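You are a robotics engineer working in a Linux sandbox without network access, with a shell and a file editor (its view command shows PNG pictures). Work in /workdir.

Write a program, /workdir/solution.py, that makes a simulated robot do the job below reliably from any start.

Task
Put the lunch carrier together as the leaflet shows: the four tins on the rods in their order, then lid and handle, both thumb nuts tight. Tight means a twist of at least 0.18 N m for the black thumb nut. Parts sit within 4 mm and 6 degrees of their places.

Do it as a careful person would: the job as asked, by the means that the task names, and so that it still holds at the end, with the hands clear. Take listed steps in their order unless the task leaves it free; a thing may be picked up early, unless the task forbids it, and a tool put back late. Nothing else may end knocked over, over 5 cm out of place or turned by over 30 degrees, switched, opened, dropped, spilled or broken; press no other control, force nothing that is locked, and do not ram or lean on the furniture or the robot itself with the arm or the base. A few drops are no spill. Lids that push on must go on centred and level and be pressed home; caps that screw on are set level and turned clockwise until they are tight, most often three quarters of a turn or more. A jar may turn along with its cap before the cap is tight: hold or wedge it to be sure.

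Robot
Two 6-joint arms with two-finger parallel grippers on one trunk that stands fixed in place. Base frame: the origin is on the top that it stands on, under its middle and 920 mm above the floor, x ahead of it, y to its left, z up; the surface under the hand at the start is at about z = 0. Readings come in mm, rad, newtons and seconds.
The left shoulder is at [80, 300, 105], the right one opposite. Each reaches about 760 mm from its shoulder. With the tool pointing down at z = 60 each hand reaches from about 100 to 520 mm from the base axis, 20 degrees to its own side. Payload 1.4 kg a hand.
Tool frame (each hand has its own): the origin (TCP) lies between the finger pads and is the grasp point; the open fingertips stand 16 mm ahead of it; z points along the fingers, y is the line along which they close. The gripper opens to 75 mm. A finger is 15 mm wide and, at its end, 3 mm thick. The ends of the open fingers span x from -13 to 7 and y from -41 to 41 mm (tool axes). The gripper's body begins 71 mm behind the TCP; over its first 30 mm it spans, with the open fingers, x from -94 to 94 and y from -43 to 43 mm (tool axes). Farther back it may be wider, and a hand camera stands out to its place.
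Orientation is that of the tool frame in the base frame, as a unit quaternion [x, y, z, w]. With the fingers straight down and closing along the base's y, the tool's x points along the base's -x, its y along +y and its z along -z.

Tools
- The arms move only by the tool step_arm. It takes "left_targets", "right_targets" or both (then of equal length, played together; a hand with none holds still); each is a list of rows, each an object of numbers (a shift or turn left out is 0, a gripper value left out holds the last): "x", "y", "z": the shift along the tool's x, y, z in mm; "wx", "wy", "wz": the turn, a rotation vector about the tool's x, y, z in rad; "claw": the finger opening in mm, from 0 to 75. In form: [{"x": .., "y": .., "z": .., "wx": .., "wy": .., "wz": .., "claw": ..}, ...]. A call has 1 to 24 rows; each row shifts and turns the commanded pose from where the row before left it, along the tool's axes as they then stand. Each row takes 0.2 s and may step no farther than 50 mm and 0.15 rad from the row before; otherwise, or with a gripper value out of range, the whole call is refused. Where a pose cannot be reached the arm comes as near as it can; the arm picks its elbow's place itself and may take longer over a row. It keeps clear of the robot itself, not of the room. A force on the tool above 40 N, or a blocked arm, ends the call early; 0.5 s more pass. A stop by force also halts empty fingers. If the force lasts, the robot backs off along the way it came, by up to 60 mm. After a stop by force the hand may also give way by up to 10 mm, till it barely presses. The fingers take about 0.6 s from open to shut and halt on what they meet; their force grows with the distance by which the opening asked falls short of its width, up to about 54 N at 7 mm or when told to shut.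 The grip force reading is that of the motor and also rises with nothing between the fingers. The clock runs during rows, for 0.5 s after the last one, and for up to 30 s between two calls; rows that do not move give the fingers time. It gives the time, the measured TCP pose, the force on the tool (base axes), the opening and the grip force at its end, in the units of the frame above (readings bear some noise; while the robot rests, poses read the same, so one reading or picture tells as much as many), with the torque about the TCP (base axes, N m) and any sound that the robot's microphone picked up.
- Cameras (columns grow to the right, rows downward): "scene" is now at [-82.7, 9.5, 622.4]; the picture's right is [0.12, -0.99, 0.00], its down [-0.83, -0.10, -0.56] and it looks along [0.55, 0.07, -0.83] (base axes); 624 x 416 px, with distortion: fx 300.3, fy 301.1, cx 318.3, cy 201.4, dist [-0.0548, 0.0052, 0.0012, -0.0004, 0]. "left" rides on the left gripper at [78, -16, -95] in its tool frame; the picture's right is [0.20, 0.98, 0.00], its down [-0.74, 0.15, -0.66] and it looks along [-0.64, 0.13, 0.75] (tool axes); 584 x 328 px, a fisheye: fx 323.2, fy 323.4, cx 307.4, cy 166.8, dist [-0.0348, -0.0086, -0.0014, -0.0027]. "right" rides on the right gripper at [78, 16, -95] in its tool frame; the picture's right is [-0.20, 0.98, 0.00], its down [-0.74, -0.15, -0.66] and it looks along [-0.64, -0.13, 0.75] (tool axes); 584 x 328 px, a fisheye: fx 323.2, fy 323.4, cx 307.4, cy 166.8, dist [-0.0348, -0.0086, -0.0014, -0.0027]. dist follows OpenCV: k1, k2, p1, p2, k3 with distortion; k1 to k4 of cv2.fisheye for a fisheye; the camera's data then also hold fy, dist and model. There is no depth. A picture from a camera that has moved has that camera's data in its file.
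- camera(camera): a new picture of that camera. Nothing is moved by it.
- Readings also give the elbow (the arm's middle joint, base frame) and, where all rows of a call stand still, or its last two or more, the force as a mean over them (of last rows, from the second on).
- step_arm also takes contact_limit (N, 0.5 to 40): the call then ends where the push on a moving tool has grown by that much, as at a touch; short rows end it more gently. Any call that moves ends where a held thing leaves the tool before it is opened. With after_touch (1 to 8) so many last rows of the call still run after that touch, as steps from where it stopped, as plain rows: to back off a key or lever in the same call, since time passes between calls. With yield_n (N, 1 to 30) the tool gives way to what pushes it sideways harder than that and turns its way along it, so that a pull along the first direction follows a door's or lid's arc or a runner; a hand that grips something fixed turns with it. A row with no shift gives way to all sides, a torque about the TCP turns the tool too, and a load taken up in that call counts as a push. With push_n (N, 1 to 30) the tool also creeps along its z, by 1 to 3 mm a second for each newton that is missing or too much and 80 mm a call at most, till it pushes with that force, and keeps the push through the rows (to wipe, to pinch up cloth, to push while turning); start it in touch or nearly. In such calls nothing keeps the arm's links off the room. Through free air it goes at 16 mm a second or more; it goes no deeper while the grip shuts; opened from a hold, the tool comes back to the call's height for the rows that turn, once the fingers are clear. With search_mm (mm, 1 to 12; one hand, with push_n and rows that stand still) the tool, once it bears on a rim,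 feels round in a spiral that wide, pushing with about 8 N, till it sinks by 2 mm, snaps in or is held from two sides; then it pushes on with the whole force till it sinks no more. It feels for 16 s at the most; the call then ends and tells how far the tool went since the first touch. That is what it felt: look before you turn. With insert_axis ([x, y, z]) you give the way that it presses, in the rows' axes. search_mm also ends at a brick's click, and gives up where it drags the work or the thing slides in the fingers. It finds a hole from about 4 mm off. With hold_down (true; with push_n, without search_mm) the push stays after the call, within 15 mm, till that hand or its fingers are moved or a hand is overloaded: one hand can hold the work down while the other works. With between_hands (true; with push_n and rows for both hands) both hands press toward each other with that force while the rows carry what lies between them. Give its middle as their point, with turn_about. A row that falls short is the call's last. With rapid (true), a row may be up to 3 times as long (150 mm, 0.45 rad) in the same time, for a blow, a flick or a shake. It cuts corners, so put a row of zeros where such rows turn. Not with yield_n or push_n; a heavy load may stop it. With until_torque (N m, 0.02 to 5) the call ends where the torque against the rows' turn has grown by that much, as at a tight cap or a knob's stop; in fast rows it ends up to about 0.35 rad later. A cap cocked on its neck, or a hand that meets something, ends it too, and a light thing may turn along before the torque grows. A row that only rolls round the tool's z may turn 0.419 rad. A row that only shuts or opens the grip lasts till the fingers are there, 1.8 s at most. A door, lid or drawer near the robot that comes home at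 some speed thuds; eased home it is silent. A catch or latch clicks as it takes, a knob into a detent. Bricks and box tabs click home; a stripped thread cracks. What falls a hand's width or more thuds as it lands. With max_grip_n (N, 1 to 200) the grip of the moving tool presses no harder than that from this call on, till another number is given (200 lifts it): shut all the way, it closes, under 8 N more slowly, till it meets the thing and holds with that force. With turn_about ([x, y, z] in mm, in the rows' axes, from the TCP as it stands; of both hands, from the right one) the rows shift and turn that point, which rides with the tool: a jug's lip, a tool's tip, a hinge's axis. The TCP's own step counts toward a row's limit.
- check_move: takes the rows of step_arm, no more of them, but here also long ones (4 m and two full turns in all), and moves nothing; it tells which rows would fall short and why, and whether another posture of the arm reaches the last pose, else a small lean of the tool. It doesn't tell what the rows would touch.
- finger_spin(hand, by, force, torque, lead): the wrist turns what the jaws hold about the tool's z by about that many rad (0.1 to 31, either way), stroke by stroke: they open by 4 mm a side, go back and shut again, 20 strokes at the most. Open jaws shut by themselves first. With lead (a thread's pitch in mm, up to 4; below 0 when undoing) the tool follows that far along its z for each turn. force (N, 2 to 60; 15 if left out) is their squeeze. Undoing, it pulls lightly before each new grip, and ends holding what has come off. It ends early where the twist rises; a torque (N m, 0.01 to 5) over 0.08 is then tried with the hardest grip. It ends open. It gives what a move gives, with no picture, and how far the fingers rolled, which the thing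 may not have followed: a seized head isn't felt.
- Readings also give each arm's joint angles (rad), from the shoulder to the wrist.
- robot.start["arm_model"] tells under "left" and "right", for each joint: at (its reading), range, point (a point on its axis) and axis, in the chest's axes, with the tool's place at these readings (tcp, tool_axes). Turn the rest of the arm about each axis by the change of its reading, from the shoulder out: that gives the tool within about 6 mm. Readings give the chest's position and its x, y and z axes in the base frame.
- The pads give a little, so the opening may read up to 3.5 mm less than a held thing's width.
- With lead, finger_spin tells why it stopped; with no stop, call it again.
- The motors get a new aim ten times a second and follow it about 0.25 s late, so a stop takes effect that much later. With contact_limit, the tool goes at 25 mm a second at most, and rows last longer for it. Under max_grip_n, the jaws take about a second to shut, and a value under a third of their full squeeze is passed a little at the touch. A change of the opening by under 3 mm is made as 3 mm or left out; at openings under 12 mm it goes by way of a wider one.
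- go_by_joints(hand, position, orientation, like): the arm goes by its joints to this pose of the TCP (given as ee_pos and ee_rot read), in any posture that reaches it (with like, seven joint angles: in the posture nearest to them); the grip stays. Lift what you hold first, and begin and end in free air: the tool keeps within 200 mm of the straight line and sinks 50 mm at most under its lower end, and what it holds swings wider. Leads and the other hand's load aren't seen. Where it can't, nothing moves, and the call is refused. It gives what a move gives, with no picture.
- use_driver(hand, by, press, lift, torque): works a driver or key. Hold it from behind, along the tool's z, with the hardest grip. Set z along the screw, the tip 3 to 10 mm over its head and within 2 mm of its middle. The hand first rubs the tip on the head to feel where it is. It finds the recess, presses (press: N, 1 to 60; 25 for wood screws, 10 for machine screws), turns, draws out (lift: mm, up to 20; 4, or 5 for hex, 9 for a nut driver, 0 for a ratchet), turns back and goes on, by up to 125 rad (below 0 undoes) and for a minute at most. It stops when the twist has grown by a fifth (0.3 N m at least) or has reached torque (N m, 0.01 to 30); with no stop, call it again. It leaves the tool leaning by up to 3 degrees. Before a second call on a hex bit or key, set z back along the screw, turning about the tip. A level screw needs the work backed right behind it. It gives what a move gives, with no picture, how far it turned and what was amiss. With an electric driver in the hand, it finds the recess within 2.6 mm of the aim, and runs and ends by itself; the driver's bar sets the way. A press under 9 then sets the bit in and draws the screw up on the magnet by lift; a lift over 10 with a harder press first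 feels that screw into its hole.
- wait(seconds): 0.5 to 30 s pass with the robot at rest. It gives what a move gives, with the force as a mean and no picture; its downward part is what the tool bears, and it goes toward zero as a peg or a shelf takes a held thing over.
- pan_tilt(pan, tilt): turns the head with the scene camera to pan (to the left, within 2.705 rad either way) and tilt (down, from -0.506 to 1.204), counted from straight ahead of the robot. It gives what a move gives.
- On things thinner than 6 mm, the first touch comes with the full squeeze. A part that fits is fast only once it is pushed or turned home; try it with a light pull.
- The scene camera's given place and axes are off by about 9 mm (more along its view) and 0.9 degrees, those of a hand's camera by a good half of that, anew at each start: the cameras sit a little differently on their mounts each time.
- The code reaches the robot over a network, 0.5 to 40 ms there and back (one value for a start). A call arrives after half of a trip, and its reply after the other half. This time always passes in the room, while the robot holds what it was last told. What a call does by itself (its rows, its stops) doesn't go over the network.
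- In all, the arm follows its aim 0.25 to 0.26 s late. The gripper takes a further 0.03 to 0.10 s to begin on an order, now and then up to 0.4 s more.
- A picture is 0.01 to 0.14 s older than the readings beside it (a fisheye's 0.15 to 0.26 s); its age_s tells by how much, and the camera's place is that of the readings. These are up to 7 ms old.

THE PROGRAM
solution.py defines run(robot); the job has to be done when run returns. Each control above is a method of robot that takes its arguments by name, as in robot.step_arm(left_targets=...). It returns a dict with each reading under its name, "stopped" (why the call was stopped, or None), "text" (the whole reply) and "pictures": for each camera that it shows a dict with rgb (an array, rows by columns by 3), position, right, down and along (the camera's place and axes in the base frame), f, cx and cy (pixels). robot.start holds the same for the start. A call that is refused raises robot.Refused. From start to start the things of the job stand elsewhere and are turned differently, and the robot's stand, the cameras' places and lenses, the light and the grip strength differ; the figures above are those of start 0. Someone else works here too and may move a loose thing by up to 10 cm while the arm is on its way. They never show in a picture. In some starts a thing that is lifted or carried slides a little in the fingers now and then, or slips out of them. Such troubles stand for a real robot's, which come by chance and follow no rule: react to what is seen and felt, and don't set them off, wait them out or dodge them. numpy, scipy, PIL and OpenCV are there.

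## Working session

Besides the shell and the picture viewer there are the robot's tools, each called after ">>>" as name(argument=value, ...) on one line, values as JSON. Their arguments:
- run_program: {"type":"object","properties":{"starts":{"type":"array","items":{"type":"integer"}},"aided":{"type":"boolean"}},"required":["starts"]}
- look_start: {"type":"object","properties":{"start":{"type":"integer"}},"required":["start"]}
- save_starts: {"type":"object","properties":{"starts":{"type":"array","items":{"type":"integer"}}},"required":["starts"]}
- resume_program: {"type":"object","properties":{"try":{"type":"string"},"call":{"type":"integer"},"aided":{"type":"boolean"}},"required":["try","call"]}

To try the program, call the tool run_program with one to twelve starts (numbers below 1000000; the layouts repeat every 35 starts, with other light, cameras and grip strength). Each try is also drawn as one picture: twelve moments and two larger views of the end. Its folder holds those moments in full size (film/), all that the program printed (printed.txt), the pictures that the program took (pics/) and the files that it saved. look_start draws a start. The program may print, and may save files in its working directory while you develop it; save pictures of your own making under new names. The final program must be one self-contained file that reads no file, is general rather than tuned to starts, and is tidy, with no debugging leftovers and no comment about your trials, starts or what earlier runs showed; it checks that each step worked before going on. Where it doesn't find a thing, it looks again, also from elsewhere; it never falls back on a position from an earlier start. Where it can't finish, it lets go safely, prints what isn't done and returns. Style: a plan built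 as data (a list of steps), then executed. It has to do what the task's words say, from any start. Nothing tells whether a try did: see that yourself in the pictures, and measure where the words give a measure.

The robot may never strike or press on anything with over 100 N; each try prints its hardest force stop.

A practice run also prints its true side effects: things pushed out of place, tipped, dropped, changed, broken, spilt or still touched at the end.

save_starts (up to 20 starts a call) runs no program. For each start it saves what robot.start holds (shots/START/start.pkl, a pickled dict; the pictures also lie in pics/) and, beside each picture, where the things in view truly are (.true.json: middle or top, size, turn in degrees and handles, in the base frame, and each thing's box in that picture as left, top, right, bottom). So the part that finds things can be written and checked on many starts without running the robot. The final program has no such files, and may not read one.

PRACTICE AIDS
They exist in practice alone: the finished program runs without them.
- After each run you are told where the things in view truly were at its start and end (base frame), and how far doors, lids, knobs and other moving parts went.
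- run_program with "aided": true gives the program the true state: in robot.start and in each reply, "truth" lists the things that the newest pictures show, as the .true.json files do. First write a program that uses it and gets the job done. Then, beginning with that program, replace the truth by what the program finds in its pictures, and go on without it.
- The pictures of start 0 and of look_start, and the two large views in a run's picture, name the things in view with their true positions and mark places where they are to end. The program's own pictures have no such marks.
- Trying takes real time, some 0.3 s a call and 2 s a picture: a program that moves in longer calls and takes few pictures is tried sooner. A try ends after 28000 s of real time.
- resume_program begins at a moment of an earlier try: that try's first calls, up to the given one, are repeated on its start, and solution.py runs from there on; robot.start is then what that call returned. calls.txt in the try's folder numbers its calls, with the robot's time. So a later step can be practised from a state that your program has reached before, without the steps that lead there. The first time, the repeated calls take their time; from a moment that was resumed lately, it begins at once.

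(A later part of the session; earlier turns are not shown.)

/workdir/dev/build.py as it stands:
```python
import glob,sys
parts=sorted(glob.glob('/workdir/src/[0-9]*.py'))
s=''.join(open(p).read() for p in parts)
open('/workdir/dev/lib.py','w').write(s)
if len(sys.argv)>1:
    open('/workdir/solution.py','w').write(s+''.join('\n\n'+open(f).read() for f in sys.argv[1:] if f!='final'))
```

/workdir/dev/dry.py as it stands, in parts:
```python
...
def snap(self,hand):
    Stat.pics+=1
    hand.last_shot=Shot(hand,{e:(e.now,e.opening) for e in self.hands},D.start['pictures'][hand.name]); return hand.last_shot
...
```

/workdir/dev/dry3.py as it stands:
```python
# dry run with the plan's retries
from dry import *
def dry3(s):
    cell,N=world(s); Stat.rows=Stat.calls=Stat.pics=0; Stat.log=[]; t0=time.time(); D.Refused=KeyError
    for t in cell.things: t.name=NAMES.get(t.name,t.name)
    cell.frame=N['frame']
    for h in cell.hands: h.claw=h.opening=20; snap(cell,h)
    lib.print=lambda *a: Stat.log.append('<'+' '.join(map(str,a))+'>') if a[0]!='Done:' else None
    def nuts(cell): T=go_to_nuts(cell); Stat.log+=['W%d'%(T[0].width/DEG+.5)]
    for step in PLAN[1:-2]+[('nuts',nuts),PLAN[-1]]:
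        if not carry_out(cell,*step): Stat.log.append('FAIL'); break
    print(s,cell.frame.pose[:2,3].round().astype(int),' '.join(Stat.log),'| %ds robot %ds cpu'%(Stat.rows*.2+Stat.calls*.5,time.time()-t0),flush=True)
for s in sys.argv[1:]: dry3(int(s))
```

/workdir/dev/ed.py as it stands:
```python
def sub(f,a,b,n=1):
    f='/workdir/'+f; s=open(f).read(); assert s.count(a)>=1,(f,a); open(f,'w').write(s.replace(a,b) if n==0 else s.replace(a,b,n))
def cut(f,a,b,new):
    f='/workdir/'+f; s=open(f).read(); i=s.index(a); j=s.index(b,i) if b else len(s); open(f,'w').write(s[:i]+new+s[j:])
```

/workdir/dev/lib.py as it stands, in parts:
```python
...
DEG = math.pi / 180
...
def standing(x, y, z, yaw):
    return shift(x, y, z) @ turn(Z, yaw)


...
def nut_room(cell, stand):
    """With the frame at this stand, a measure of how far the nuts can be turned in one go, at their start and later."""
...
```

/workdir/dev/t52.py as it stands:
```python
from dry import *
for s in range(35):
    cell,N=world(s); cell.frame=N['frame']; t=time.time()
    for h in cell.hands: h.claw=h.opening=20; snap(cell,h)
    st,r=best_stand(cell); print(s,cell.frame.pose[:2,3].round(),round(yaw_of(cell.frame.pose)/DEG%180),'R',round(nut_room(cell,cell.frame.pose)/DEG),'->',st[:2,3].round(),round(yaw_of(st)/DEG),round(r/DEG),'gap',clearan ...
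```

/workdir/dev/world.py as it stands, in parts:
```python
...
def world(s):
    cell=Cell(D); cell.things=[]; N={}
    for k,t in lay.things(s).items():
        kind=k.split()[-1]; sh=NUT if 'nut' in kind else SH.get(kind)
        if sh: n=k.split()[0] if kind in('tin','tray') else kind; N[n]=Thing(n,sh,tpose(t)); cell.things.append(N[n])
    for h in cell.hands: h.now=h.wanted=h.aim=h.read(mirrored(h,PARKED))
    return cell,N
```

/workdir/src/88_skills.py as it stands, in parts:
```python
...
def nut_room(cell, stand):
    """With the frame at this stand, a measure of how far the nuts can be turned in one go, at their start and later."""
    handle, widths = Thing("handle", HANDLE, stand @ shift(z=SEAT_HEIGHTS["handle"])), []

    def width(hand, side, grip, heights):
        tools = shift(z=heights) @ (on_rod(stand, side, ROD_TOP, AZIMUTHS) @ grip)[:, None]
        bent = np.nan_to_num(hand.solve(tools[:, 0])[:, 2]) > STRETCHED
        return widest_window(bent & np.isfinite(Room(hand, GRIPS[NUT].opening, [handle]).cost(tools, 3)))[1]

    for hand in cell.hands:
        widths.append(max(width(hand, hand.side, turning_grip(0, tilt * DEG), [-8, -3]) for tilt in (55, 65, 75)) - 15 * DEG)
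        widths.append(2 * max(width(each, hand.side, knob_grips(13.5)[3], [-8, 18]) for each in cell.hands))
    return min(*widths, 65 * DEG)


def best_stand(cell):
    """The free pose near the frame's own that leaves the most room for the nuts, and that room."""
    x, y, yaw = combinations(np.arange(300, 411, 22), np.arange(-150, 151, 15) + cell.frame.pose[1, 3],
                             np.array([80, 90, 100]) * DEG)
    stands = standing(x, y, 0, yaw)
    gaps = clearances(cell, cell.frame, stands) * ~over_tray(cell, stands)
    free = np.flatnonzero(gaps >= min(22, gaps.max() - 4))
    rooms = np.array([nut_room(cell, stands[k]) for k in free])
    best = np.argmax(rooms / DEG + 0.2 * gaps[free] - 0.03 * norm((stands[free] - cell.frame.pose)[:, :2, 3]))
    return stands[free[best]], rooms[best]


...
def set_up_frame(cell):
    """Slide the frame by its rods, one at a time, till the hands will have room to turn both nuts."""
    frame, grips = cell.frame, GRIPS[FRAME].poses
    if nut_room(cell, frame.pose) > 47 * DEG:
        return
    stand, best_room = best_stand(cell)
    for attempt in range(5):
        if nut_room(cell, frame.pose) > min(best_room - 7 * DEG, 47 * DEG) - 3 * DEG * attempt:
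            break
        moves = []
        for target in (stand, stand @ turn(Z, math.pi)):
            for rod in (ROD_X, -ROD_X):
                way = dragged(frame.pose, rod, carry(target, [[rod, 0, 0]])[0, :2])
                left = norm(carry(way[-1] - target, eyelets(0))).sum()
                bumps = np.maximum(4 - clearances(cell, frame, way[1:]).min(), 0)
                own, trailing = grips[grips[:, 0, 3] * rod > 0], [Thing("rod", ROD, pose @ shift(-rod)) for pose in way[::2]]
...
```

```bash
cd /workdir; cat src/85_grips.py src/80_cell.py
```

```text
# ---------------------------------------------------------------- choosing grips and places

KNOB_TILTS = np.array([28, 34, 40, 46]) * DEG


@dataclass
class Grips:
    """Poses of the tool in a thing's own axes, the opening to come with, and what it reads when the thing is held."""
    poses: np.ndarray
    opening: float
    width: tuple


def rim_grips():
    lug, side, ahead, tilt = combinations([0, math.pi], [1, -1], np.arange(35, 146, 10) * DEG, np.array([33, 40, 47]) * DEG)
    return turn(Z, lug - side * ahead) @ shift(59.2, 0, 39.5 + 16 * np.cos(tilt) + 6 * np.sin(tilt)) @ leaning(side * math.pi / 2, tilt)


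def knob_grips(height):
    azimuth, tilt = combinations(np.arange(0, 360, 15) * DEG, KNOB_TILTS)
    return shift(z=height) @ leaning(azimuth, tilt) @ shift(z=-9)


def bar_grips():
    end, around, along = combinations([0, math.pi], np.arange(-50, 51, 10) * DEG, np.arange(0, 51, 10) * DEG)
    return turn(Z, end) @ shift(z=53.3) @ turn(X, around) @ leaning(0, along) @ shift(z=-4)


def rod_grips():
    rod, height, azimuth, tilt = combinations([0, math.pi], [70, 100], np.arange(30, 331, 15) * DEG, np.array([58, 66]) * DEG)
    return turn(Z, rod) @ shift(ROD_X, 0, height) @ leaning(azimuth, tilt) @ shift(z=-3)


GRIPS = {FRAME: Grips(rod_grips(), 44, (1.2, 9)), TIN: Grips(rim_grips(), 22, (1.2, 8)), LID: Grips(knob_grips(26.5), 40, (15, 24)),
         HANDLE: Grips(bar_grips(), 40, (14, 23)), NUT: Grips(knob_grips(13.5), 44, (21, 30))}
STAND_OFF, LIFT, CLEAR_ABOVE, FULL_GRIP = 55., 45., ROD_TOP + 13, 200


def grip_steps(tools, lift):
    """The tool at a grip, on its way there along the fingers, and above it."""
    return np.stack([tools @ shift(z=-back) for back in (0, STAND_OFF / 2, STAND_OFF)]
                    + [shift(z=up) @ tools for up in np.linspace(0, lift, 2 + int(lift // 35))[1:]], -3)


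def grip_cost(cell, hand, thing, poses, grips, lift=LIFT, also=()):
    """[pose, grip]: how awkward it is for the hand to take or leave the thing there."""
    room = Room(hand, GRIPS[thing.shape].opening, [other for other in (*cell.things, *also) if other is not thing])
    tools = poses[:, None] @ grips
    tilt, reach = np.arccos(np.clip(-tools[..., 2, 2], -1, 1)) / DEG, norm((tools - hand.base)[..., :2, 3])
    return room.cost(grip_steps(tools, lift)) + (tilt - 30) ** 2 / 4 + np.maximum(reach - 460, 0) ** 2 / 4


def clearances(cell, thing, poses):
    """For each pose the gap from the thing's outline to all else, the trays' floors left aside."""
    others = [Thing("rim", Shape(NO_EDGES, NO_EDGES, TRAY.solids[1:]), other.pose) if other.shape is TRAY else other
              for other in cell.things if other is not thing]
    outline = thing.shape.edges[::6, :3] * [1, 1, 0] + [0, 0, 3]
    return gaps_to(others + FIXTURES, carry(poses, outline), np.zeros(len(outline))).min(1)


def over_tray(cell, poses):
    return np.any([tray.shape.solids[0].distance(carry(inverse(tray.pose), poses[:, :3, 3] * [1, 1, 0]), 1) < 1
                   for tray in cell.things if tray.shape is TRAY], 0)


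def free_places(cell, thing):
    """Poses in which the thing can stand for a while: on the table or on a tray's floor, clear of all else."""
    x, y, yaw = combinations(np.arange(130, 480, 25), np.arange(-200, 620, 25), np.arange(0, 180, 22.5) * DEG)
    poses = standing(x, y, 0, yaw)
    poses[over_tray(cell, poses), 2, 3] = TRAY_FLOOR
    apart = np.min([norm(poses[:, :2, 3] - other.pose[:2, 3]) for other in cell.things
                    if other is not thing and other.shape is not TRAY], 0)
    poses = poses[(clearances(cell, thing, poses) > 14) & (apart > 70)]
    poses = poses[cell.chance.permutation(len(poses))[:120]]
    return np.concatenate([poses, poses @ turn(Z, math.pi)])


def next_move(cell, thing, goal_costs, detour):
    """How to bring the thing nearer to its goal: (hand, grip, where to put it down or None for the goal itself).

    goal_costs holds for each hand and grip how awkward the goal is to reach so; detour is what putting it down costs."""
    grips, moves = GRIPS[thing.shape].poses, []
    here = {hand: grip_cost(cell, hand, thing, thing.pose[None], grips)[0] for hand in cell.hands}
    for hand, tool in cell.failed_grips:
        here[hand] += 500 * np.exp(-norm((thing.pose @ grips - tool)[:, :3, 3]) / 300 - norm((thing.pose @ grips - tool)[:, :3, 2]))
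    for hand in cell.hands:
        costs = here[hand] + goal_costs[hand]
        moves.append((costs.min(), hand, grips[costs.argmin()], None))
    least = min(costs.min() for costs in here.values()) + min(costs.min() for costs in goal_costs.values())
    if min(move[0] for move in moves) > least + detour:
        places = free_places(cell, thing)

        def by_way_of_places(hand, costs):
            best = np.argsort(costs)[:np.clip(np.sum(costs < costs.min() + 400), 1, 14)]
            total = grip_cost(cell, hand, thing, places, grips[best]) + costs[best]
            return total.min(1), best[total.argmin(1)]

        onward = np.min([by_way_of_places(hand, goal_costs[hand])[0] for hand in cell.hands], 0)
        for hand in cell.hands:
            costs, chosen = by_way_of_places(hand, here[hand])
            best = np.argmin(costs + onward)
            moves.append((costs[best] + onward[best] + detour, hand, grips[chosen[best]], places[best]))
    cost, *move = min(moves, key=lambda move: move[0])
    if not np.isfinite(cost):
        raise Trouble("no way to bring the %s to its place" % thing.name)
    return move


# ---------------------------------------------------------------- moving

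STICKING = np.array([.05, .12, .05, .6, .6, .62]) * DEG          # how far a moving joint trails its aim
TIN_SAG = np.array([0, .0016, .0018, .018, .019, .025]) * DEG    # how far a tin bends each joint, per mm of lever
QUICK, LADEN, GENTLE = 32., 16., 5.                              # mm a row
NARROW = 20.


class Hand(Arm):
    """An arm with its latest readings, what it was last told, and what it holds."""

    def __init__(self, name, reply):
        super().__init__(name)
        self.hear(reply)
        self.aim = self.wanted = self.now
        self.heading, self.claw = np.zeros(6), min(self.opening, 75.)
        self.held, self.grip, self.last_shot = None, None, None
        self.twists = []    # what it has read while turning its nut

    def hear(self, reply):
        self.now, self.opening = self.reading(reply), reply[self.name + "_opening"]
        self.force, self.torque = np.array(reply[self.name + "_force"]), np.array(reply[self.name + "_torque"])

    def holds(self, shape):
        return self.held is not None and self.held.shape is shape

    def pressed(self):
        """Whether something bears on the hand from below harder than the joints' friction can feign."""
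        return self.force[2] > 16

    def where(self):
        return self.tool(self.true(self.now))

    def meant(self):
        return self.tool(self.true(self.wanted))

    def miss(self, goal):
        """How far from where the goal has them the held thing's holes are, or else the fingertips."""
        marks = carry(inverse(self.grip), self.held.shape.holes) if self.held else [[0, 0, 10]]
        return carry(self.where(), marks) - carry(goal, marks)

    def told(self, read):
        """The pose of the tool as the robot reckons it."""
        return self.base @ inverse(self.shoulder()) @ self.tool(read)

    def lead(self, read):
        """How far the aim has to be ahead of the joints, for their friction and for the load."""
        lead = STICKING * self.heading
        if self.holds(TIN):
            lead = lead + TIN_SAG * self.jacobian(read, carry(self.tool(read) @ inverse(self.grip), [[0, 0, 22]])[0])[5]
        return lead

    def learn(self, share):
        """The robot's aim drifts from call to call: put this share of the present miss down to that."""
        self.aim = self.aim - share * (self.wanted - self.now)

    def reachable_part(self, angles):
        """The true angles that the arm was last sent to, and from there these, up to the first that is beyond a limit."""
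        angles = np.vstack([self.true(self.wanted), angles])
        room = self.room(angles)
        return angles[:np.argmin(np.r_[room >= min(0, room[0]) - 0.3 * DEG, False])]

    def rows_along(self, reads, pace):
        """Rows for step_arm along these read angles, with a soft start and end."""
        reads = np.vstack([self.wanted, reads])
        tools = self.tool(reads)
        turns = Rotation.from_matrix(tools[1:, :3, :3] @ tools[:-1, :3, :3].transpose(0, 2, 1)).magnitude()
        way = np.r_[0, np.cumsum(np.maximum(norm(np.diff(tools[:, :3, 3], axis=0)), 340 * turns) + 1e-9)]
        speeds = np.ones(math.ceil(way[-1] / pace + 0.9))
        speeds[[0, -1]] = 0.5
        rows = []
        for mark in way[-1] * np.cumsum(speeds) / speeds.sum():
            wanted = np.array([np.interp(mark, way, joint) for joint in reads.T])
            self.heading = np.where(np.abs(wanted - self.wanted) > 0.04 * DEG, np.sign(wanted - self.wanted), self.heading)
            aim = np.clip(wanted + self.lead(wanted), JOINT_LOW, JOINT_HIGH)
            size = step_between(self.told(self.aim), self.told(aim))
            poses = self.told(np.linspace(self.aim, aim, 2 + int(max(norm(size[:3]) / 0.14, norm(size[3:]) / 46))))
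            for step in inverse(poses[:-1]) @ poses[1:]:
                rows.append(dict(zip(("wx", "wy", "wz", "x", "y", "z"), step_between(np.eye(4), step).tolist())))
            self.aim, self.wanted = aim, wanted
        return rows


class Cell:
    """The robot, and what is known of the things before it."""

    def __init__(self, robot):
        self.robot, self.chance = robot, np.random.default_rng(0)
        self.hands = [Hand(name, robot.start) for name in ("left", "right")]
        self.things, self.frame = [UNSEEN], None
        self.seats = {}    # the parts that are on the rods: their poses in the frame's axes
        self.last_grip, self.failed_grips = None, []    # (hand, pose of the tool)

    def other(self, hand):
        return self.hands[hand is self.hands[0]]

    def named(self, name):
        return next(thing for thing in self.things if thing.name == name)

    def follow_frame(self):
        for part, seat in self.seats.items():
            part.pose = self.frame.pose @ seat

    def stand_frame(self, place, yaw):
        """The frame has been seen at this place and yaw; its two ends look alike."""
        before = yaw_of(self.frame.pose)
        self.frame.pose = standing(*place, before + wrapped(yaw - before, math.pi))
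        self.follow_frame()

    def call(self, rows, **options):
        """One call of step_arm, with rows for one hand or both: {hand: rows}."""
        reply = self.robot.step_arm(**{hand.name + "_targets": own for hand, own in rows.items()}, **options)
        for hand in self.hands:
            hand.hear(reply)
            if hand.held:
                hand.held.pose = hand.where() @ inverse(hand.grip)
        return reply

    def drive(self, ways, pace, still=1, **options):
        """Follow true angles, {hand: angles}, as far as the arms reach; returns why they stopped early, if they did."""
        parts = {hand: hand.reachable_part(angles) for hand, angles in ways.items()}
        rows = {hand: hand.rows_along(hand.read(angles), pace) for hand, angles in parts.items()}
        count = max(map(len, rows.values())) + still
        for hand, own in rows.items():
            own[0]["claw"] = float(hand.claw)
            own += [{"x": 0.}] * (count - len(own))
        for at in range(0, count, 24):
            reply = self.call({hand: own[at:at + 24] for hand, own in rows.items()}, **options)
            stopped = reply["stopped"] or ("out of reach" if "out of reach" in reply["text"] else None)
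            if stopped:
                for hand in ways:
                    hand.aim, hand.wanted, hand.heading = hand.now, hand.now, np.zeros(6)
                return stopped
        return "out of reach" if any(len(parts[hand]) <= len(ways[hand]) for hand in ways) else None

    def slide(self, hand, goal, pace, **options):
        """Move the tool straight to a pose."""
        start = hand.meant()
        step = step_between(start, goal)
        count = 2 + int(norm(step * [25, 25, 25, .1, .1, .1]))
        tools = np.array([nudged(start, share * step) for share in np.linspace(0, 1, count)])
        return self.drive({hand: hand.solve(tools)}, pace, **options)

    def wiggle(self, hand):
        """Move the held thing in small circles and turns, so that it slips past an edge that it has caught on."""
        phase, pose = np.linspace(0, 4 * math.pi, 33), hand.meant() @ inverse(hand.grip)
        swing = 2.7 * np.sin(phase / 4)
        poses = shift(swing * np.cos(phase), swing * np.sin(phase)) @ pose @ turn(Z, swing * np.sin(1.5 * phase) / 100)
        return self.drive({hand: hand.solve(poses @ hand.grip)}, 2.5, still=2)

    def ease_down(self, hand, goal, slack, pace=3.):
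        """Lower the held thing, with a wiggle if it stays higher than the slack allows."""
        stopped = self.slide(hand, goal, pace)
        return stopped if stopped or hand.miss(goal)[:, 2].max() < slack else self.wiggle(hand)

    def settle(self, hand, goal, within, rounds=10):
        """Come to rest at a pose in free air; returns whether that worked."""
        for _ in range(rounds):
            if self.slide(hand, goal, GENTLE) or hand.pressed():
                return False
            if norm(hand.miss(goal) * [1, 1, 0.5]).max() < within:
                return True
            hand.learn(0.7)
            behind = hand.wanted - hand.now
            hand.heading = np.where(np.abs(behind) > 0.15 * DEG, np.sign(behind), hand.heading)
        return False

    def set_claw(self, hands, opening, **options):
        for hand in hands:
            hand.claw = opening
        self.call({hand: [{"claw": float(opening)}, {"x": 0.}] for hand in hands}, **options)

    def room(self, hand):
        load = carry(inverse(hand.grip), hand.held.shape.points) if hand.held else np.zeros((0, 3))
        other = self.other(hand)
        return Room(hand, max(hand.claw, hand.opening), [thing for thing in self.things if thing is not hand.held], load,
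                    balls_of(other, other.true(other.now), other.opening), hand.holds(TIN))

    def travel(self, hand, goal):
        """Bring the arm to these true angles by a clear way."""
        way, margin = self.room(hand).route(hand.true(hand.wanted), goal, self.chance)
        stopped = self.drive({hand: way}, min(LADEN if hand.held else QUICK, 1.5 * margin), still=3)
        if stopped:
            raise Trouble("the %s arm stopped on its way: %s" % (hand.name, stopped))
        hand.learn(0.4)

    def snap(self, hand):
        picture = self.robot.camera(camera=hand.name)["pictures"][hand.name]
        hand.last_shot = Shot(hand, {each: (each.now, each.opening) for each in self.hands}, picture)
        return hand.last_shot
```

```bash
cd /workdir; export OMP_NUM_THREADS=1; cat dev/t50.py; cat dev/world.py; cat > dev/t53.py <<'E'
from dry import *
cell,N=world(1); cell.frame=N['frame']
for h in cell.hands: h.claw=h.opening=20; snap(cell,h)
for yaw in (70,80,90,100):
    print('yaw',yaw)
    for y in range(120,281,20):
        print(y,[int(round(nut_room(cell,standing(x,y,0,yaw*DEG))/DEG)) for x in range(280,421,20)])
E
cd dev; time python3 t53.py
```

```text
from dry import *
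cell,N=world(1); L,R=cell.hands
def W(stand,hand,side,grip,heights,elb=0):
    handle=Thing("handle", HANDLE, stand @ shift(z=SEAT_HEIGHTS["handle"]))
    tools = shift(z=heights) @ (on_rod(stand, side, ROD_TOP, AZIMUTHS) @ grip)[:, None]
    ok=np.isfinite(Room(hand, GRIPS[NUT].opening, [handle]).cost(tools, 3)); q=hand.solve(tools)
    with np.errstate(invalid='ignore'): ok&=(q[:,0,2]>elb*DEG)
    return round(widest_window(ok)[1]/DEG)
G=knob_grips(13.5)
for y in (160,200,225):
  print('y',y,'  cols yaw 55 65 75 85 95: leftnut(L) / rightnut L,R(elbow>55) / tighten L,R')
  for x in (300,320,340,360,380,400,420):
    row=[]
    for yaw in (55,65,75,85,95):
        s=standing(x,y,0,yaw*DEG)
        row.append('%2d/%2d,%2d/%3d,%3d'%(W(s,L,-1,G[3],[-8,18]),max(W(s,L,1,g,[-8,18]) for g in G[:4]),W(s,R,1,G[3],[-8,18],55),*[max(W(s,h,h.side,turning_grip(0,t*DEG),[-8,-3]) for t in (55,65,75,85)) for h in (L,R)]))
    print(x,' | '.join(row))
from dv import *
import lay
SH={'tin':TIN,'frame':FRAME,'lid':LID,'handle':HANDLE,'tray':TRAY}
class Dummy:
    def __init__(s): s.start=pickle.load(open('shots/0/start.pkl','rb'))
D=Dummy()
def world(s):
    cell=Cell(D); cell.things=[]; N={}
    for k,t in lay.things(s).items():
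        kind=k.split()[-1]; sh=NUT if 'nut' in kind else SH.get(kind)
        if sh: n=k.split()[0] if kind in('tin','tray') else kind; N[n]=Thing(n,sh,tpose(t)); cell.things.append(N[n])
    for h in cell.hands: h.now=h.wanted=h.aim=h.read(mirrored(h,PARKED))
    return cell,NTraceback (most recent call last):
  File "/workdir/dev/t53.py", line 1, in <module>
    from dry import *
  File "/workdir/dev/dry.py", line 3, in <module>
    from world import *
  File "/workdir/dev/world.py", line 6, in <module>
    D=Dummy()
  File "/workdir/dev/world.py", line 5, in __init__
    def __init__(s): s.start=pickle.load(open('shots/0/start.pkl','rb'))
                                         ~~~~^^^^^^^^^^^^^^^^^^^^^^^^^^
FileNotFoundError: [Errno 2] No such file or directory: 'shots/0/start.pkl'

real	0m0.275s
user	0m0.243s
sys	0m0.032s
```

```bash
cd /workdir; export OMP_NUM_THREADS=1; time python3 dev/t53.py; time python3 dev/t50.py
```

```text
yaw 70
120 [35, 35, 40, 40, 50, 50, 50, 50]
140 [30, 30, 35, 35, 45, 45, 45, 45]
160 [25, 25, 30, 35, 40, 45, 45, 45]
180 [20, 20, 30, 30, 40, 40, 40, 40]
200 [15, 20, 25, 25, 35, 35, 35, 40]
220 [10, 15, 20, 25, 30, 35, 35, 35]
240 [5, 15, 15, 20, 30, 30, 30, 30]
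260 [5, 10, 15, 25, 25, 25, 30, 30]
280 [0, 10, 15, 20, 20, 25, 25, 25]
yaw 80
120 [30, 45, 45, 50, 60, 60, 60, 60]
140 [25, 40, 40, 45, 45, 55, 55, 55]
160 [20, 35, 35, 40, 45, 50, 55, 55]
180 [20, 30, 30, 40, 40, 50, 50, 50]
200 [10, 25, 30, 35, 35, 45, 45, 45]
220 [10, 20, 25, 30, 30, 40, 45, 45]
240 [15, 15, 20, 25, 30, 40, 40, 40]
260 [10, 10, 20, 20, 30, 35, 35, 40]
280 [5, 10, 15, 20, 30, 30, 35, 35]
yaw 90
120 [20, 55, 55, 60, 60, 65, 65, 65]
140 [10, 30, 50, 50, 55, 65, 65, 65]
160 [10, 25, 45, 45, 50, 60, 60, 20]
180 [5, 20, 40, 40, 50, 50, 30, 30]
200 [5, 20, 35, 40, 45, 30, 30, 40]
220 [5, 20, 30, 30, 40, 40, 40, 40]
240 [5, 20, 25, 30, 35, 40, 50, 50]
260 [10, 20, 25, 25, 35, 40, 45, 45]
280 [10, 15, 20, 25, 30, 40, 40, 45]
yaw 100
120 [10, 25, 65, 65, 65, 65, 65, 65]
140 [5, 20, 60, 60, 65, 65, 65, 40]
160 [5, 10, 30, 55, 55, 60, 30, 0]
180 [5, 10, 25, 50, 55, 20, 10, 10]
200 [-5, 10, 25, 45, 10, 10, 20, 20]
220 [0, 10, 20, 10, 20, 20, 20, 20]
240 [0, 10, 20, 20, 20, 30, 30, 30]
260 [0, 10, 20, 30, 30, 30, 30, 30]
280 [0, 15, 25, 30, 35, 40, 40, 40]
y 160   cols yaw 55 65 75 85 95: leftnut(L) / rightnut L,R(elbow>55) / tighten L,R
300 25/30,100/ 35,130 | 30/25,105/ 40,135 | 40/15,100/ 45,130 | 50/ 5,100/ 45,135 | 55/ 0,90/ 35,125
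320 25/35,95/ 45,130 | 30/25,100/ 45,130 | 40/20,95/ 45,135 | 50/10,90/ 55,130 | 60/ 0,85/ 65,120
340 25/40,90/ 45,130 | 30/30,90/ 45,135 | 40/20,90/ 50,130 | 50/10,80/ 55,130 | 60/ 5,75/ 65,120
360 25/40,85/ 45,135 | 30/30,80/ 55,130 | 40/25,80/ 60,135 | 50/15,75/ 60,130 | 60/ 5,65/ 70,120
380 20/45,70/ 45,130 | 30/35,75/ 55,135 | 40/25,65/ 65,135 | 50/15,60/ 70,130 | 60/ 5,50/ 70,115
400 20/45,65/ 45,135 | 30/35,60/ 55,135 | 40/25,60/ 65,130 | 50/15,50/ 70,125 | 60/ 5,35/ 80,115
420 20/45,50/ 45,135 | 30/35,50/ 55,135 | 40/25,40/ 65,135 | 50/15,25/ 75,125 | 60/ 5,-5/ 85,115
y 200   cols yaw 55 65 75 85 95: leftnut(L) / rightnut L,R(elbow>55) / tighten L,R
300 15/35,80/ 30,130 | 20/25,80/ 35,135 | 30/20,75/ 35,135 | 40/10,75/ 40,135 | 45/ 5,70/ 25,125
320 15/40,70/ 35,135 | 25/30,75/ 35,135 | 30/25,70/ 40,130 | 40/15,65/ 45,135 | 50/ 5,55/ 45,125
340 15/45,60/ 35,135 | 25/35,60/ 45,130 | 35/25,60/ 45,135 | 40/15,55/ 50,135 | 50/10,40/ 55,120
360 15/45,50/ 40,135 | 25/35,50/ 45,135 | 35/30,45/ 50,135 | 45/20,40/ 55,130 | 50/10,25/ 60,120
380 15/50,35/ 40,135 | 25/40,35/ 45,135 | 35/30,30/ 55,130 | 45/20,15/ 65,130 | 55/10,-5/ 65,120
400 15/50,10/ 40,130 | 25/40, 0/ 50,135 | 35/30,-5/ 55,135 | 45/20,-5/ 65,130 | 55/15,-5/ 75,115
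420 15/55,-5/ 40,130 | 25/45,-5/ 50,135 | 35/35,-5/ 60,135 | 45/25,-5/ 65,125 | 55/15,-5/ 75,115
y 225   cols yaw 55 65 75 85 95: leftnut(L) / rightnut L,R(elbow>55) / tighten L,R
300 10/35,55/ 30,135 | 15/30,60/ 30,130 | 25/20,55/ 30,135 | 30/15,55/ 40,135 | 40/ 5,45/ 25,125
320 10/40,50/ 30,130 | 20/35,45/ 30,135 | 25/25,45/ 35,135 | 35/20,40/ 40,135 | 45/10,25/ 45,125
340 10/45,35/ 30,135 | 20/35,35/ 40,135 | 30/30,30/ 40,130 | 35/20,15/ 45,135 | 45/10,-5/ 50,125
360 10/50, 5/ 35,130 | 20/40,10/ 40,130 | 30/30,-5/ 50,135 | 40/25,-5/ 50,130 | 50/15,-5/ 55,120
380 10/55,-5/ 35,130 | 20/45,-5/ 45,135 | 30/35,-5/ 50,130 | 40/25,-5/ 60,130 | 50/15,-5/ 60,120
400 10/55,-5/ 35,130 | 20/45,-5/ 45,130 | 30/35,-5/ 55,130 | 40/25,-5/ 60,130 | 50/15,-5/ 70,120
420 10/55,-5/ 35,130 | 20/45,-5/ 45,130 | 30/35,-5/ 55,125 | 40/25,-5/ 65,125 | 50/15,-5/ 70,115
real	0m11.448s
user	0m11.306s
sys	0m0.140s

real	0m6.568s
user	0m6.497s
sys	0m0.068s
```

```bash
cd /workdir; export OMP_NUM_THREADS=1; PYTHONPATH=dev python3 - <<'E'
from ed import *
sub('src/88_skills.py','np.arange(300, 411, 22)','np.arange(322, 367, 22)')
sub('src/88_skills.py','return min(*widths, 65 * DEG)','return min(*widths, 55 * DEG)')
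E
python3 dev/build.py; time python3 dev/t52.py
```

```text
0 [407. 195.] 31 R -10 -> [366. 180.] 100 55 gap [40.] 2
1 [359. 202.] 95 R 30 -> [366. 217.] 90 40 gap [27.] 1
2 [397.  87.] 90 R 55 -> [366.  87.] 80 55 gap [40.] 2
3 [400.  87.] 29 R 0 -> [366.  87.] 80 55 gap [40.] 2
4 [422. 159.] 177 R -20 -> [366. 144.] 80 55 gap [38.] 1
5 [355.  94.] 174 R -10 -> [344.  94.] 80 55 gap [40.] 2
6 [420.  72.] 163 R -10 -> [366.  87.] 80 55 gap [40.] 2
7 [406. 222.] 40 R 0 -> [366. 177.] 100 55 gap [37.] 2
8 [358. 242.] 141 R -10 -> [366. 227.] 90 40 gap [30.] 1
9 [395. 152.] 70 R 45 -> [366. 137.] 100 55 gap [37.] 1
10 [345. 215.] 85 R 30 -> [344. 185.] 100 50 gap [24.] 2
11 [396.  92.] 88 R 55 -> [366.  92.] 100 55 gap [35.] 1
12 [347. 106.] 11 R -10 -> [344. 106.] 100 55 gap [39.] 1
13 [412. 109.] 174 R -10 -> [366.  94.] 80 55 gap [40.] 2
14 [354.  83.] 86 R 55 -> [344.  83.] 80 55 gap [40.] 2
15 [346. 119.] 8 R -10 -> [344. 119.] 90 55 gap [40.] 2
16 [403.  74.] 97 R 55 -> [366.  74.] 80 55 gap [40.] 2
17 [413. 123.] 171 R -10 -> [366. 138.] 90 55 gap [40.] 1
18 [295.  42.] 90 R 55 -> [322.  42.] 80 55 gap [40.] 2
19 [288. 254.] 0 R -20 -> [366. 224.] 90 40 gap [40.] 2
20 [285. 223.] 166 R -20 -> [366. 223.] 90 40 gap [28.] 1
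21 [437. 118.] 176 R -15 -> [366. 118.] 80 55 gap [40.] 2
22 [375. 124.] 179 R -10 -> [366. 139.] 100 55 gap [18.] 0
23 [438.  47.] 101 R 55 -> [366.  47.] 80 55 gap [40.] 2
24 [432. 107.] 92 R 55 -> [366. 107.] 80 55 gap [38.] 1
25 [415. 161.] 21 R -10 -> [366. 161.] 100 55 gap [40.] 3
26 [343.  71.] 104 R 55 -> [344.  71.] 80 55 gap [40.] 2
27 [336.  95.] 8 R -10 -> [344. 110.] 90 55 gap [40.] 1
28 [401. 122.] 167 R -10 -> [366. 122.] 100 55 gap [40.] 1
29 [352. 190.] 100 R 50 -> [344. 175.] 100 55 gap [40.] 2
30 [385.  96.] 90 R 55 -> [366.  96.] 80 55 gap [40.] 3
31 [406. 149.] 89 R 55 -> [366. 149.] 80 55 gap [40.] 2
32 [378.  61.] 164 R -10 -> [366.  61.] 80 55 gap [40.] 2
33 [391. 105.] 153 R -10 -> [366. 105.] 100 55 gap [40.] 2
34 [354. 215.] 90 R 30 -> [366. 185.] 100 50 gap [36.] 1
real	0m57.904s
user	0m57.794s
sys	0m0.088s
```

```bash
cd /workdir; export OMP_NUM_THREADS=1; PYTHONPATH=dev python3 - <<'E'
from ed import *
sub('src/88_skills.py','return min(*widths, 55 * DEG)','return min(*widths, 65 * DEG)')
sub('src/88_skills.py','min(best_room - 7 * DEG, 47 * DEG) - 3 * DEG * attempt','min(best_room - 12 * DEG, 47 * DEG) - 2 * DEG * attempt')
E
python3 dev/build.py; (ONLY=1 python3 dev/dry.py $(seq 0 2 34) > /tmp/a.txt &  ONLY=1 python3 dev/dry.py $(seq 1 2 33) > /tmp/b.txt; wait); sort -n /tmp/a.txt /tmp/b.txt | sed 's/FAIL.*|//' | cut -c1-150
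```

```text
0 [367 165] R-10 fr:l fr:l [m11 9s approach] R60 y98  64s robot 6 pics 14s cpu
1 [359 202] R30 R30 y95  0s robot 2 pics 0s cpu
2 [397  87] R65 R65 y90  0s robot 2 pics 0s cpu
3 [366  87] R0 fr:l fr:l R65 y79  58s robot 6 pics 12s cpu
4 [367 144] R-20 fr:l fr:r R65 y100  68s robot 6 pics 8s cpu
5 [348  94] R-10 fr:l fr:r R65 y92  68s robot 6 pics 6s cpu
6 [310  76] R-10 fr:l R65 y121  32s robot 4 pics 7s cpu
7 [365 162] R0 fr:l fr:l R60 y99  58s robot 6 pics 9s cpu
8 [367 227] R-10 fr:l fr:l R40 y90  60s robot 6 pics 12s cpu
9 [358 136] R45 fr:l R60 y94  25s robot 4 pics 8s cpu
10 [355 186] R30 fr:l R40 y92  26s robot 4 pics 9s cpu
11 [396  92] R65 R65 y88  0s robot 2 pics 0s cpu
12 [339 105] R-10 fr:l fr:l R65 y96  62s robot 6 pics 9s cpu
13 [369  94] R-10 fr:l fr:l [m11 9s approach] R65 y82  69s robot 6 pics 21s cpu
14 [354  83] R65 R65 y86  0s robot 2 pics 0s cpu
15 [349 120] R-10 fr:l fr:r R65 y103  67s robot 6 pics 7s cpu
16 [403  74] R65 R65 y97  0s robot 2 pics 0s cpu
17 [368 138] R-10 fr:l fr:r R65 y101  63s robot 6 pics 6s cpu
18 [295  42] R65 R65 y90  0s robot 2 pics 0s cpu
19 [371 224] R-20 fr:l fr:r [m11 8s park] R30 y93  75s robot 6 pics 15s cpu
20 [372 223] R-20 fr:l fr:r [m11 7s park] R30 y94  73s robot 6 pics 14s cpu
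21 [367 118] R-15 fr:l fr:r R65 y100  64s robot 6 pics 7s cpu
22 [370 140] R-10 fr:l fr:r R65 y103  65s robot 6 pics 4s cpu
23 [438  47] R65 R65 y101  0s robot 2 pics 0s cpu
24 [432 107] R65 R65 y92  0s robot 2 pics 0s cpu
25 [368 146] R-10 fr:l fr:l R65 y98  63s robot 6 pics 12s cpu
26 [343  71] R65 R65 y104  0s robot 2 pics 0s cpu
27 [349 111] R-10 fr:l fr:l [m11 8s approach] [m11 7s park] R65 y96  75s robot 6 pics 20s cpu
28 [367 122] R-10 fr:l fr:r R65 y100  64s robot 6 pics 6s cpu
29 [352 190] R50 R50 y100  0s robot 2 pics 0s cpu
30 [385  96] R65 R65 y90  0s robot 2 pics 0s cpu
31 [406 149] R65 R65 y89  0s robot 2 pics 0s cpu
32 [304  46] R-10 fr:l R60 y127  32s robot 4 pics 4s cpu
33 [337  94] R-10 fr:l R65 y122  31s robot 4 pics 3s cpu
34 [368 185] R30 fr:l R50 y98  27s robot 4 pics 4s cpu
```

```bash
cd /workdir; export OMP_NUM_THREADS=1; (python3 dev/dry3.py 1 8 10 19 > /tmp/a.txt &  python3 dev/dry3.py 20 34 7 0 > /tmp/b.txt; wait); sort -n /tmp/a.txt /tmp/b.txt | cut -c1-400
```

```text
0 [367 165] fr:l fr:l [m11 7s approach] bl:l wh:r aside wh:l re:l [m17 9s put_on_rods] gr:l [m17 8s put_on_rods] li:r aside li:l ha:r aside ha:l nu:l w45 nu:r w45 W70 | 956s robot 106s cpu
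1 [359 202] bl:l [m6 22s approach] <Could not put the blue tin on the rods: no clear way for the left arm> aside <While putting back: no clear way for the left arm> <Could not put the blue tin on the rods: no clear way for the left arm> aside <While putting back: no clear way for the left arm> <Could not put the blue tin on the rods: no clear way for the left arm> aside <While putting back: no cle
7 [365 162] fr:l fr:l bl:l aside [m11 16s put_aside] bl:l wh:l re:l [m11 14s put_on_rods] gr:l [m17 10s put_on_rods] li:r aside li:l ha:l nu:l w45 nu:r w45 W70 | 866s robot 110s cpu
8 [367 227] fr:l fr:l bl:l aside [m17 10s put_aside] bl:l wh:l aside wh:l re:l gr:l [m11 16s put_on_rods] li:r aside li:l ha:l aside ha:l nu:l w35 nu:l w15 W50 | 965s robot 128s cpu
10 [355 186] fr:l bl:l wh:r [m11 7s park] aside wh:l re:l [m17 14s put_on_rods] gr:l li:r aside li:l ha:l aside ha:l nu:l w40 nu:r w45 W50 | 903s robot 111s cpu
19 [371 224] fr:l fr:r [m11 7s park] bl:l aside [m17 9s put_aside] bl:l wh:l re:l gr:l li:r aside li:l ha:l aside ha:l nu:l w40 <Could not start the right nut: no way to bring the nut1 to its place> <Could not start the right nut: no way to bring the nut1 to its place> <Could not start the right nut: no way to bring the nut1 to its place> <Could not start the right nut: no way to bring the nut1 to
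20 [372 223] fr:l fr:r [m11 8s park] bl:l aside [m11 17s put_aside] bl:l wh:l aside wh:l re:l [m11 17s put_on_rods] gr:l [m11 18s put_on_rods] li:r aside li:l ha:l nu:l w40 <Could not start the right nut: no way to bring the nut1 to its place> <Could not start the right nut: no way to bring the nut1 to its place> <Could not start the right nut: no way to bring the nut1 to its place> <Could not sta
34 [368 185] fr:l bl:l wh:l re:l [m17 9s put_on_rods] gr:l [m17 12s put_on_rods] li:r aside li:l ha:l nu:l w45 nu:r w45 [m11 8s park] W65 | 787s robot 89s cpu
```

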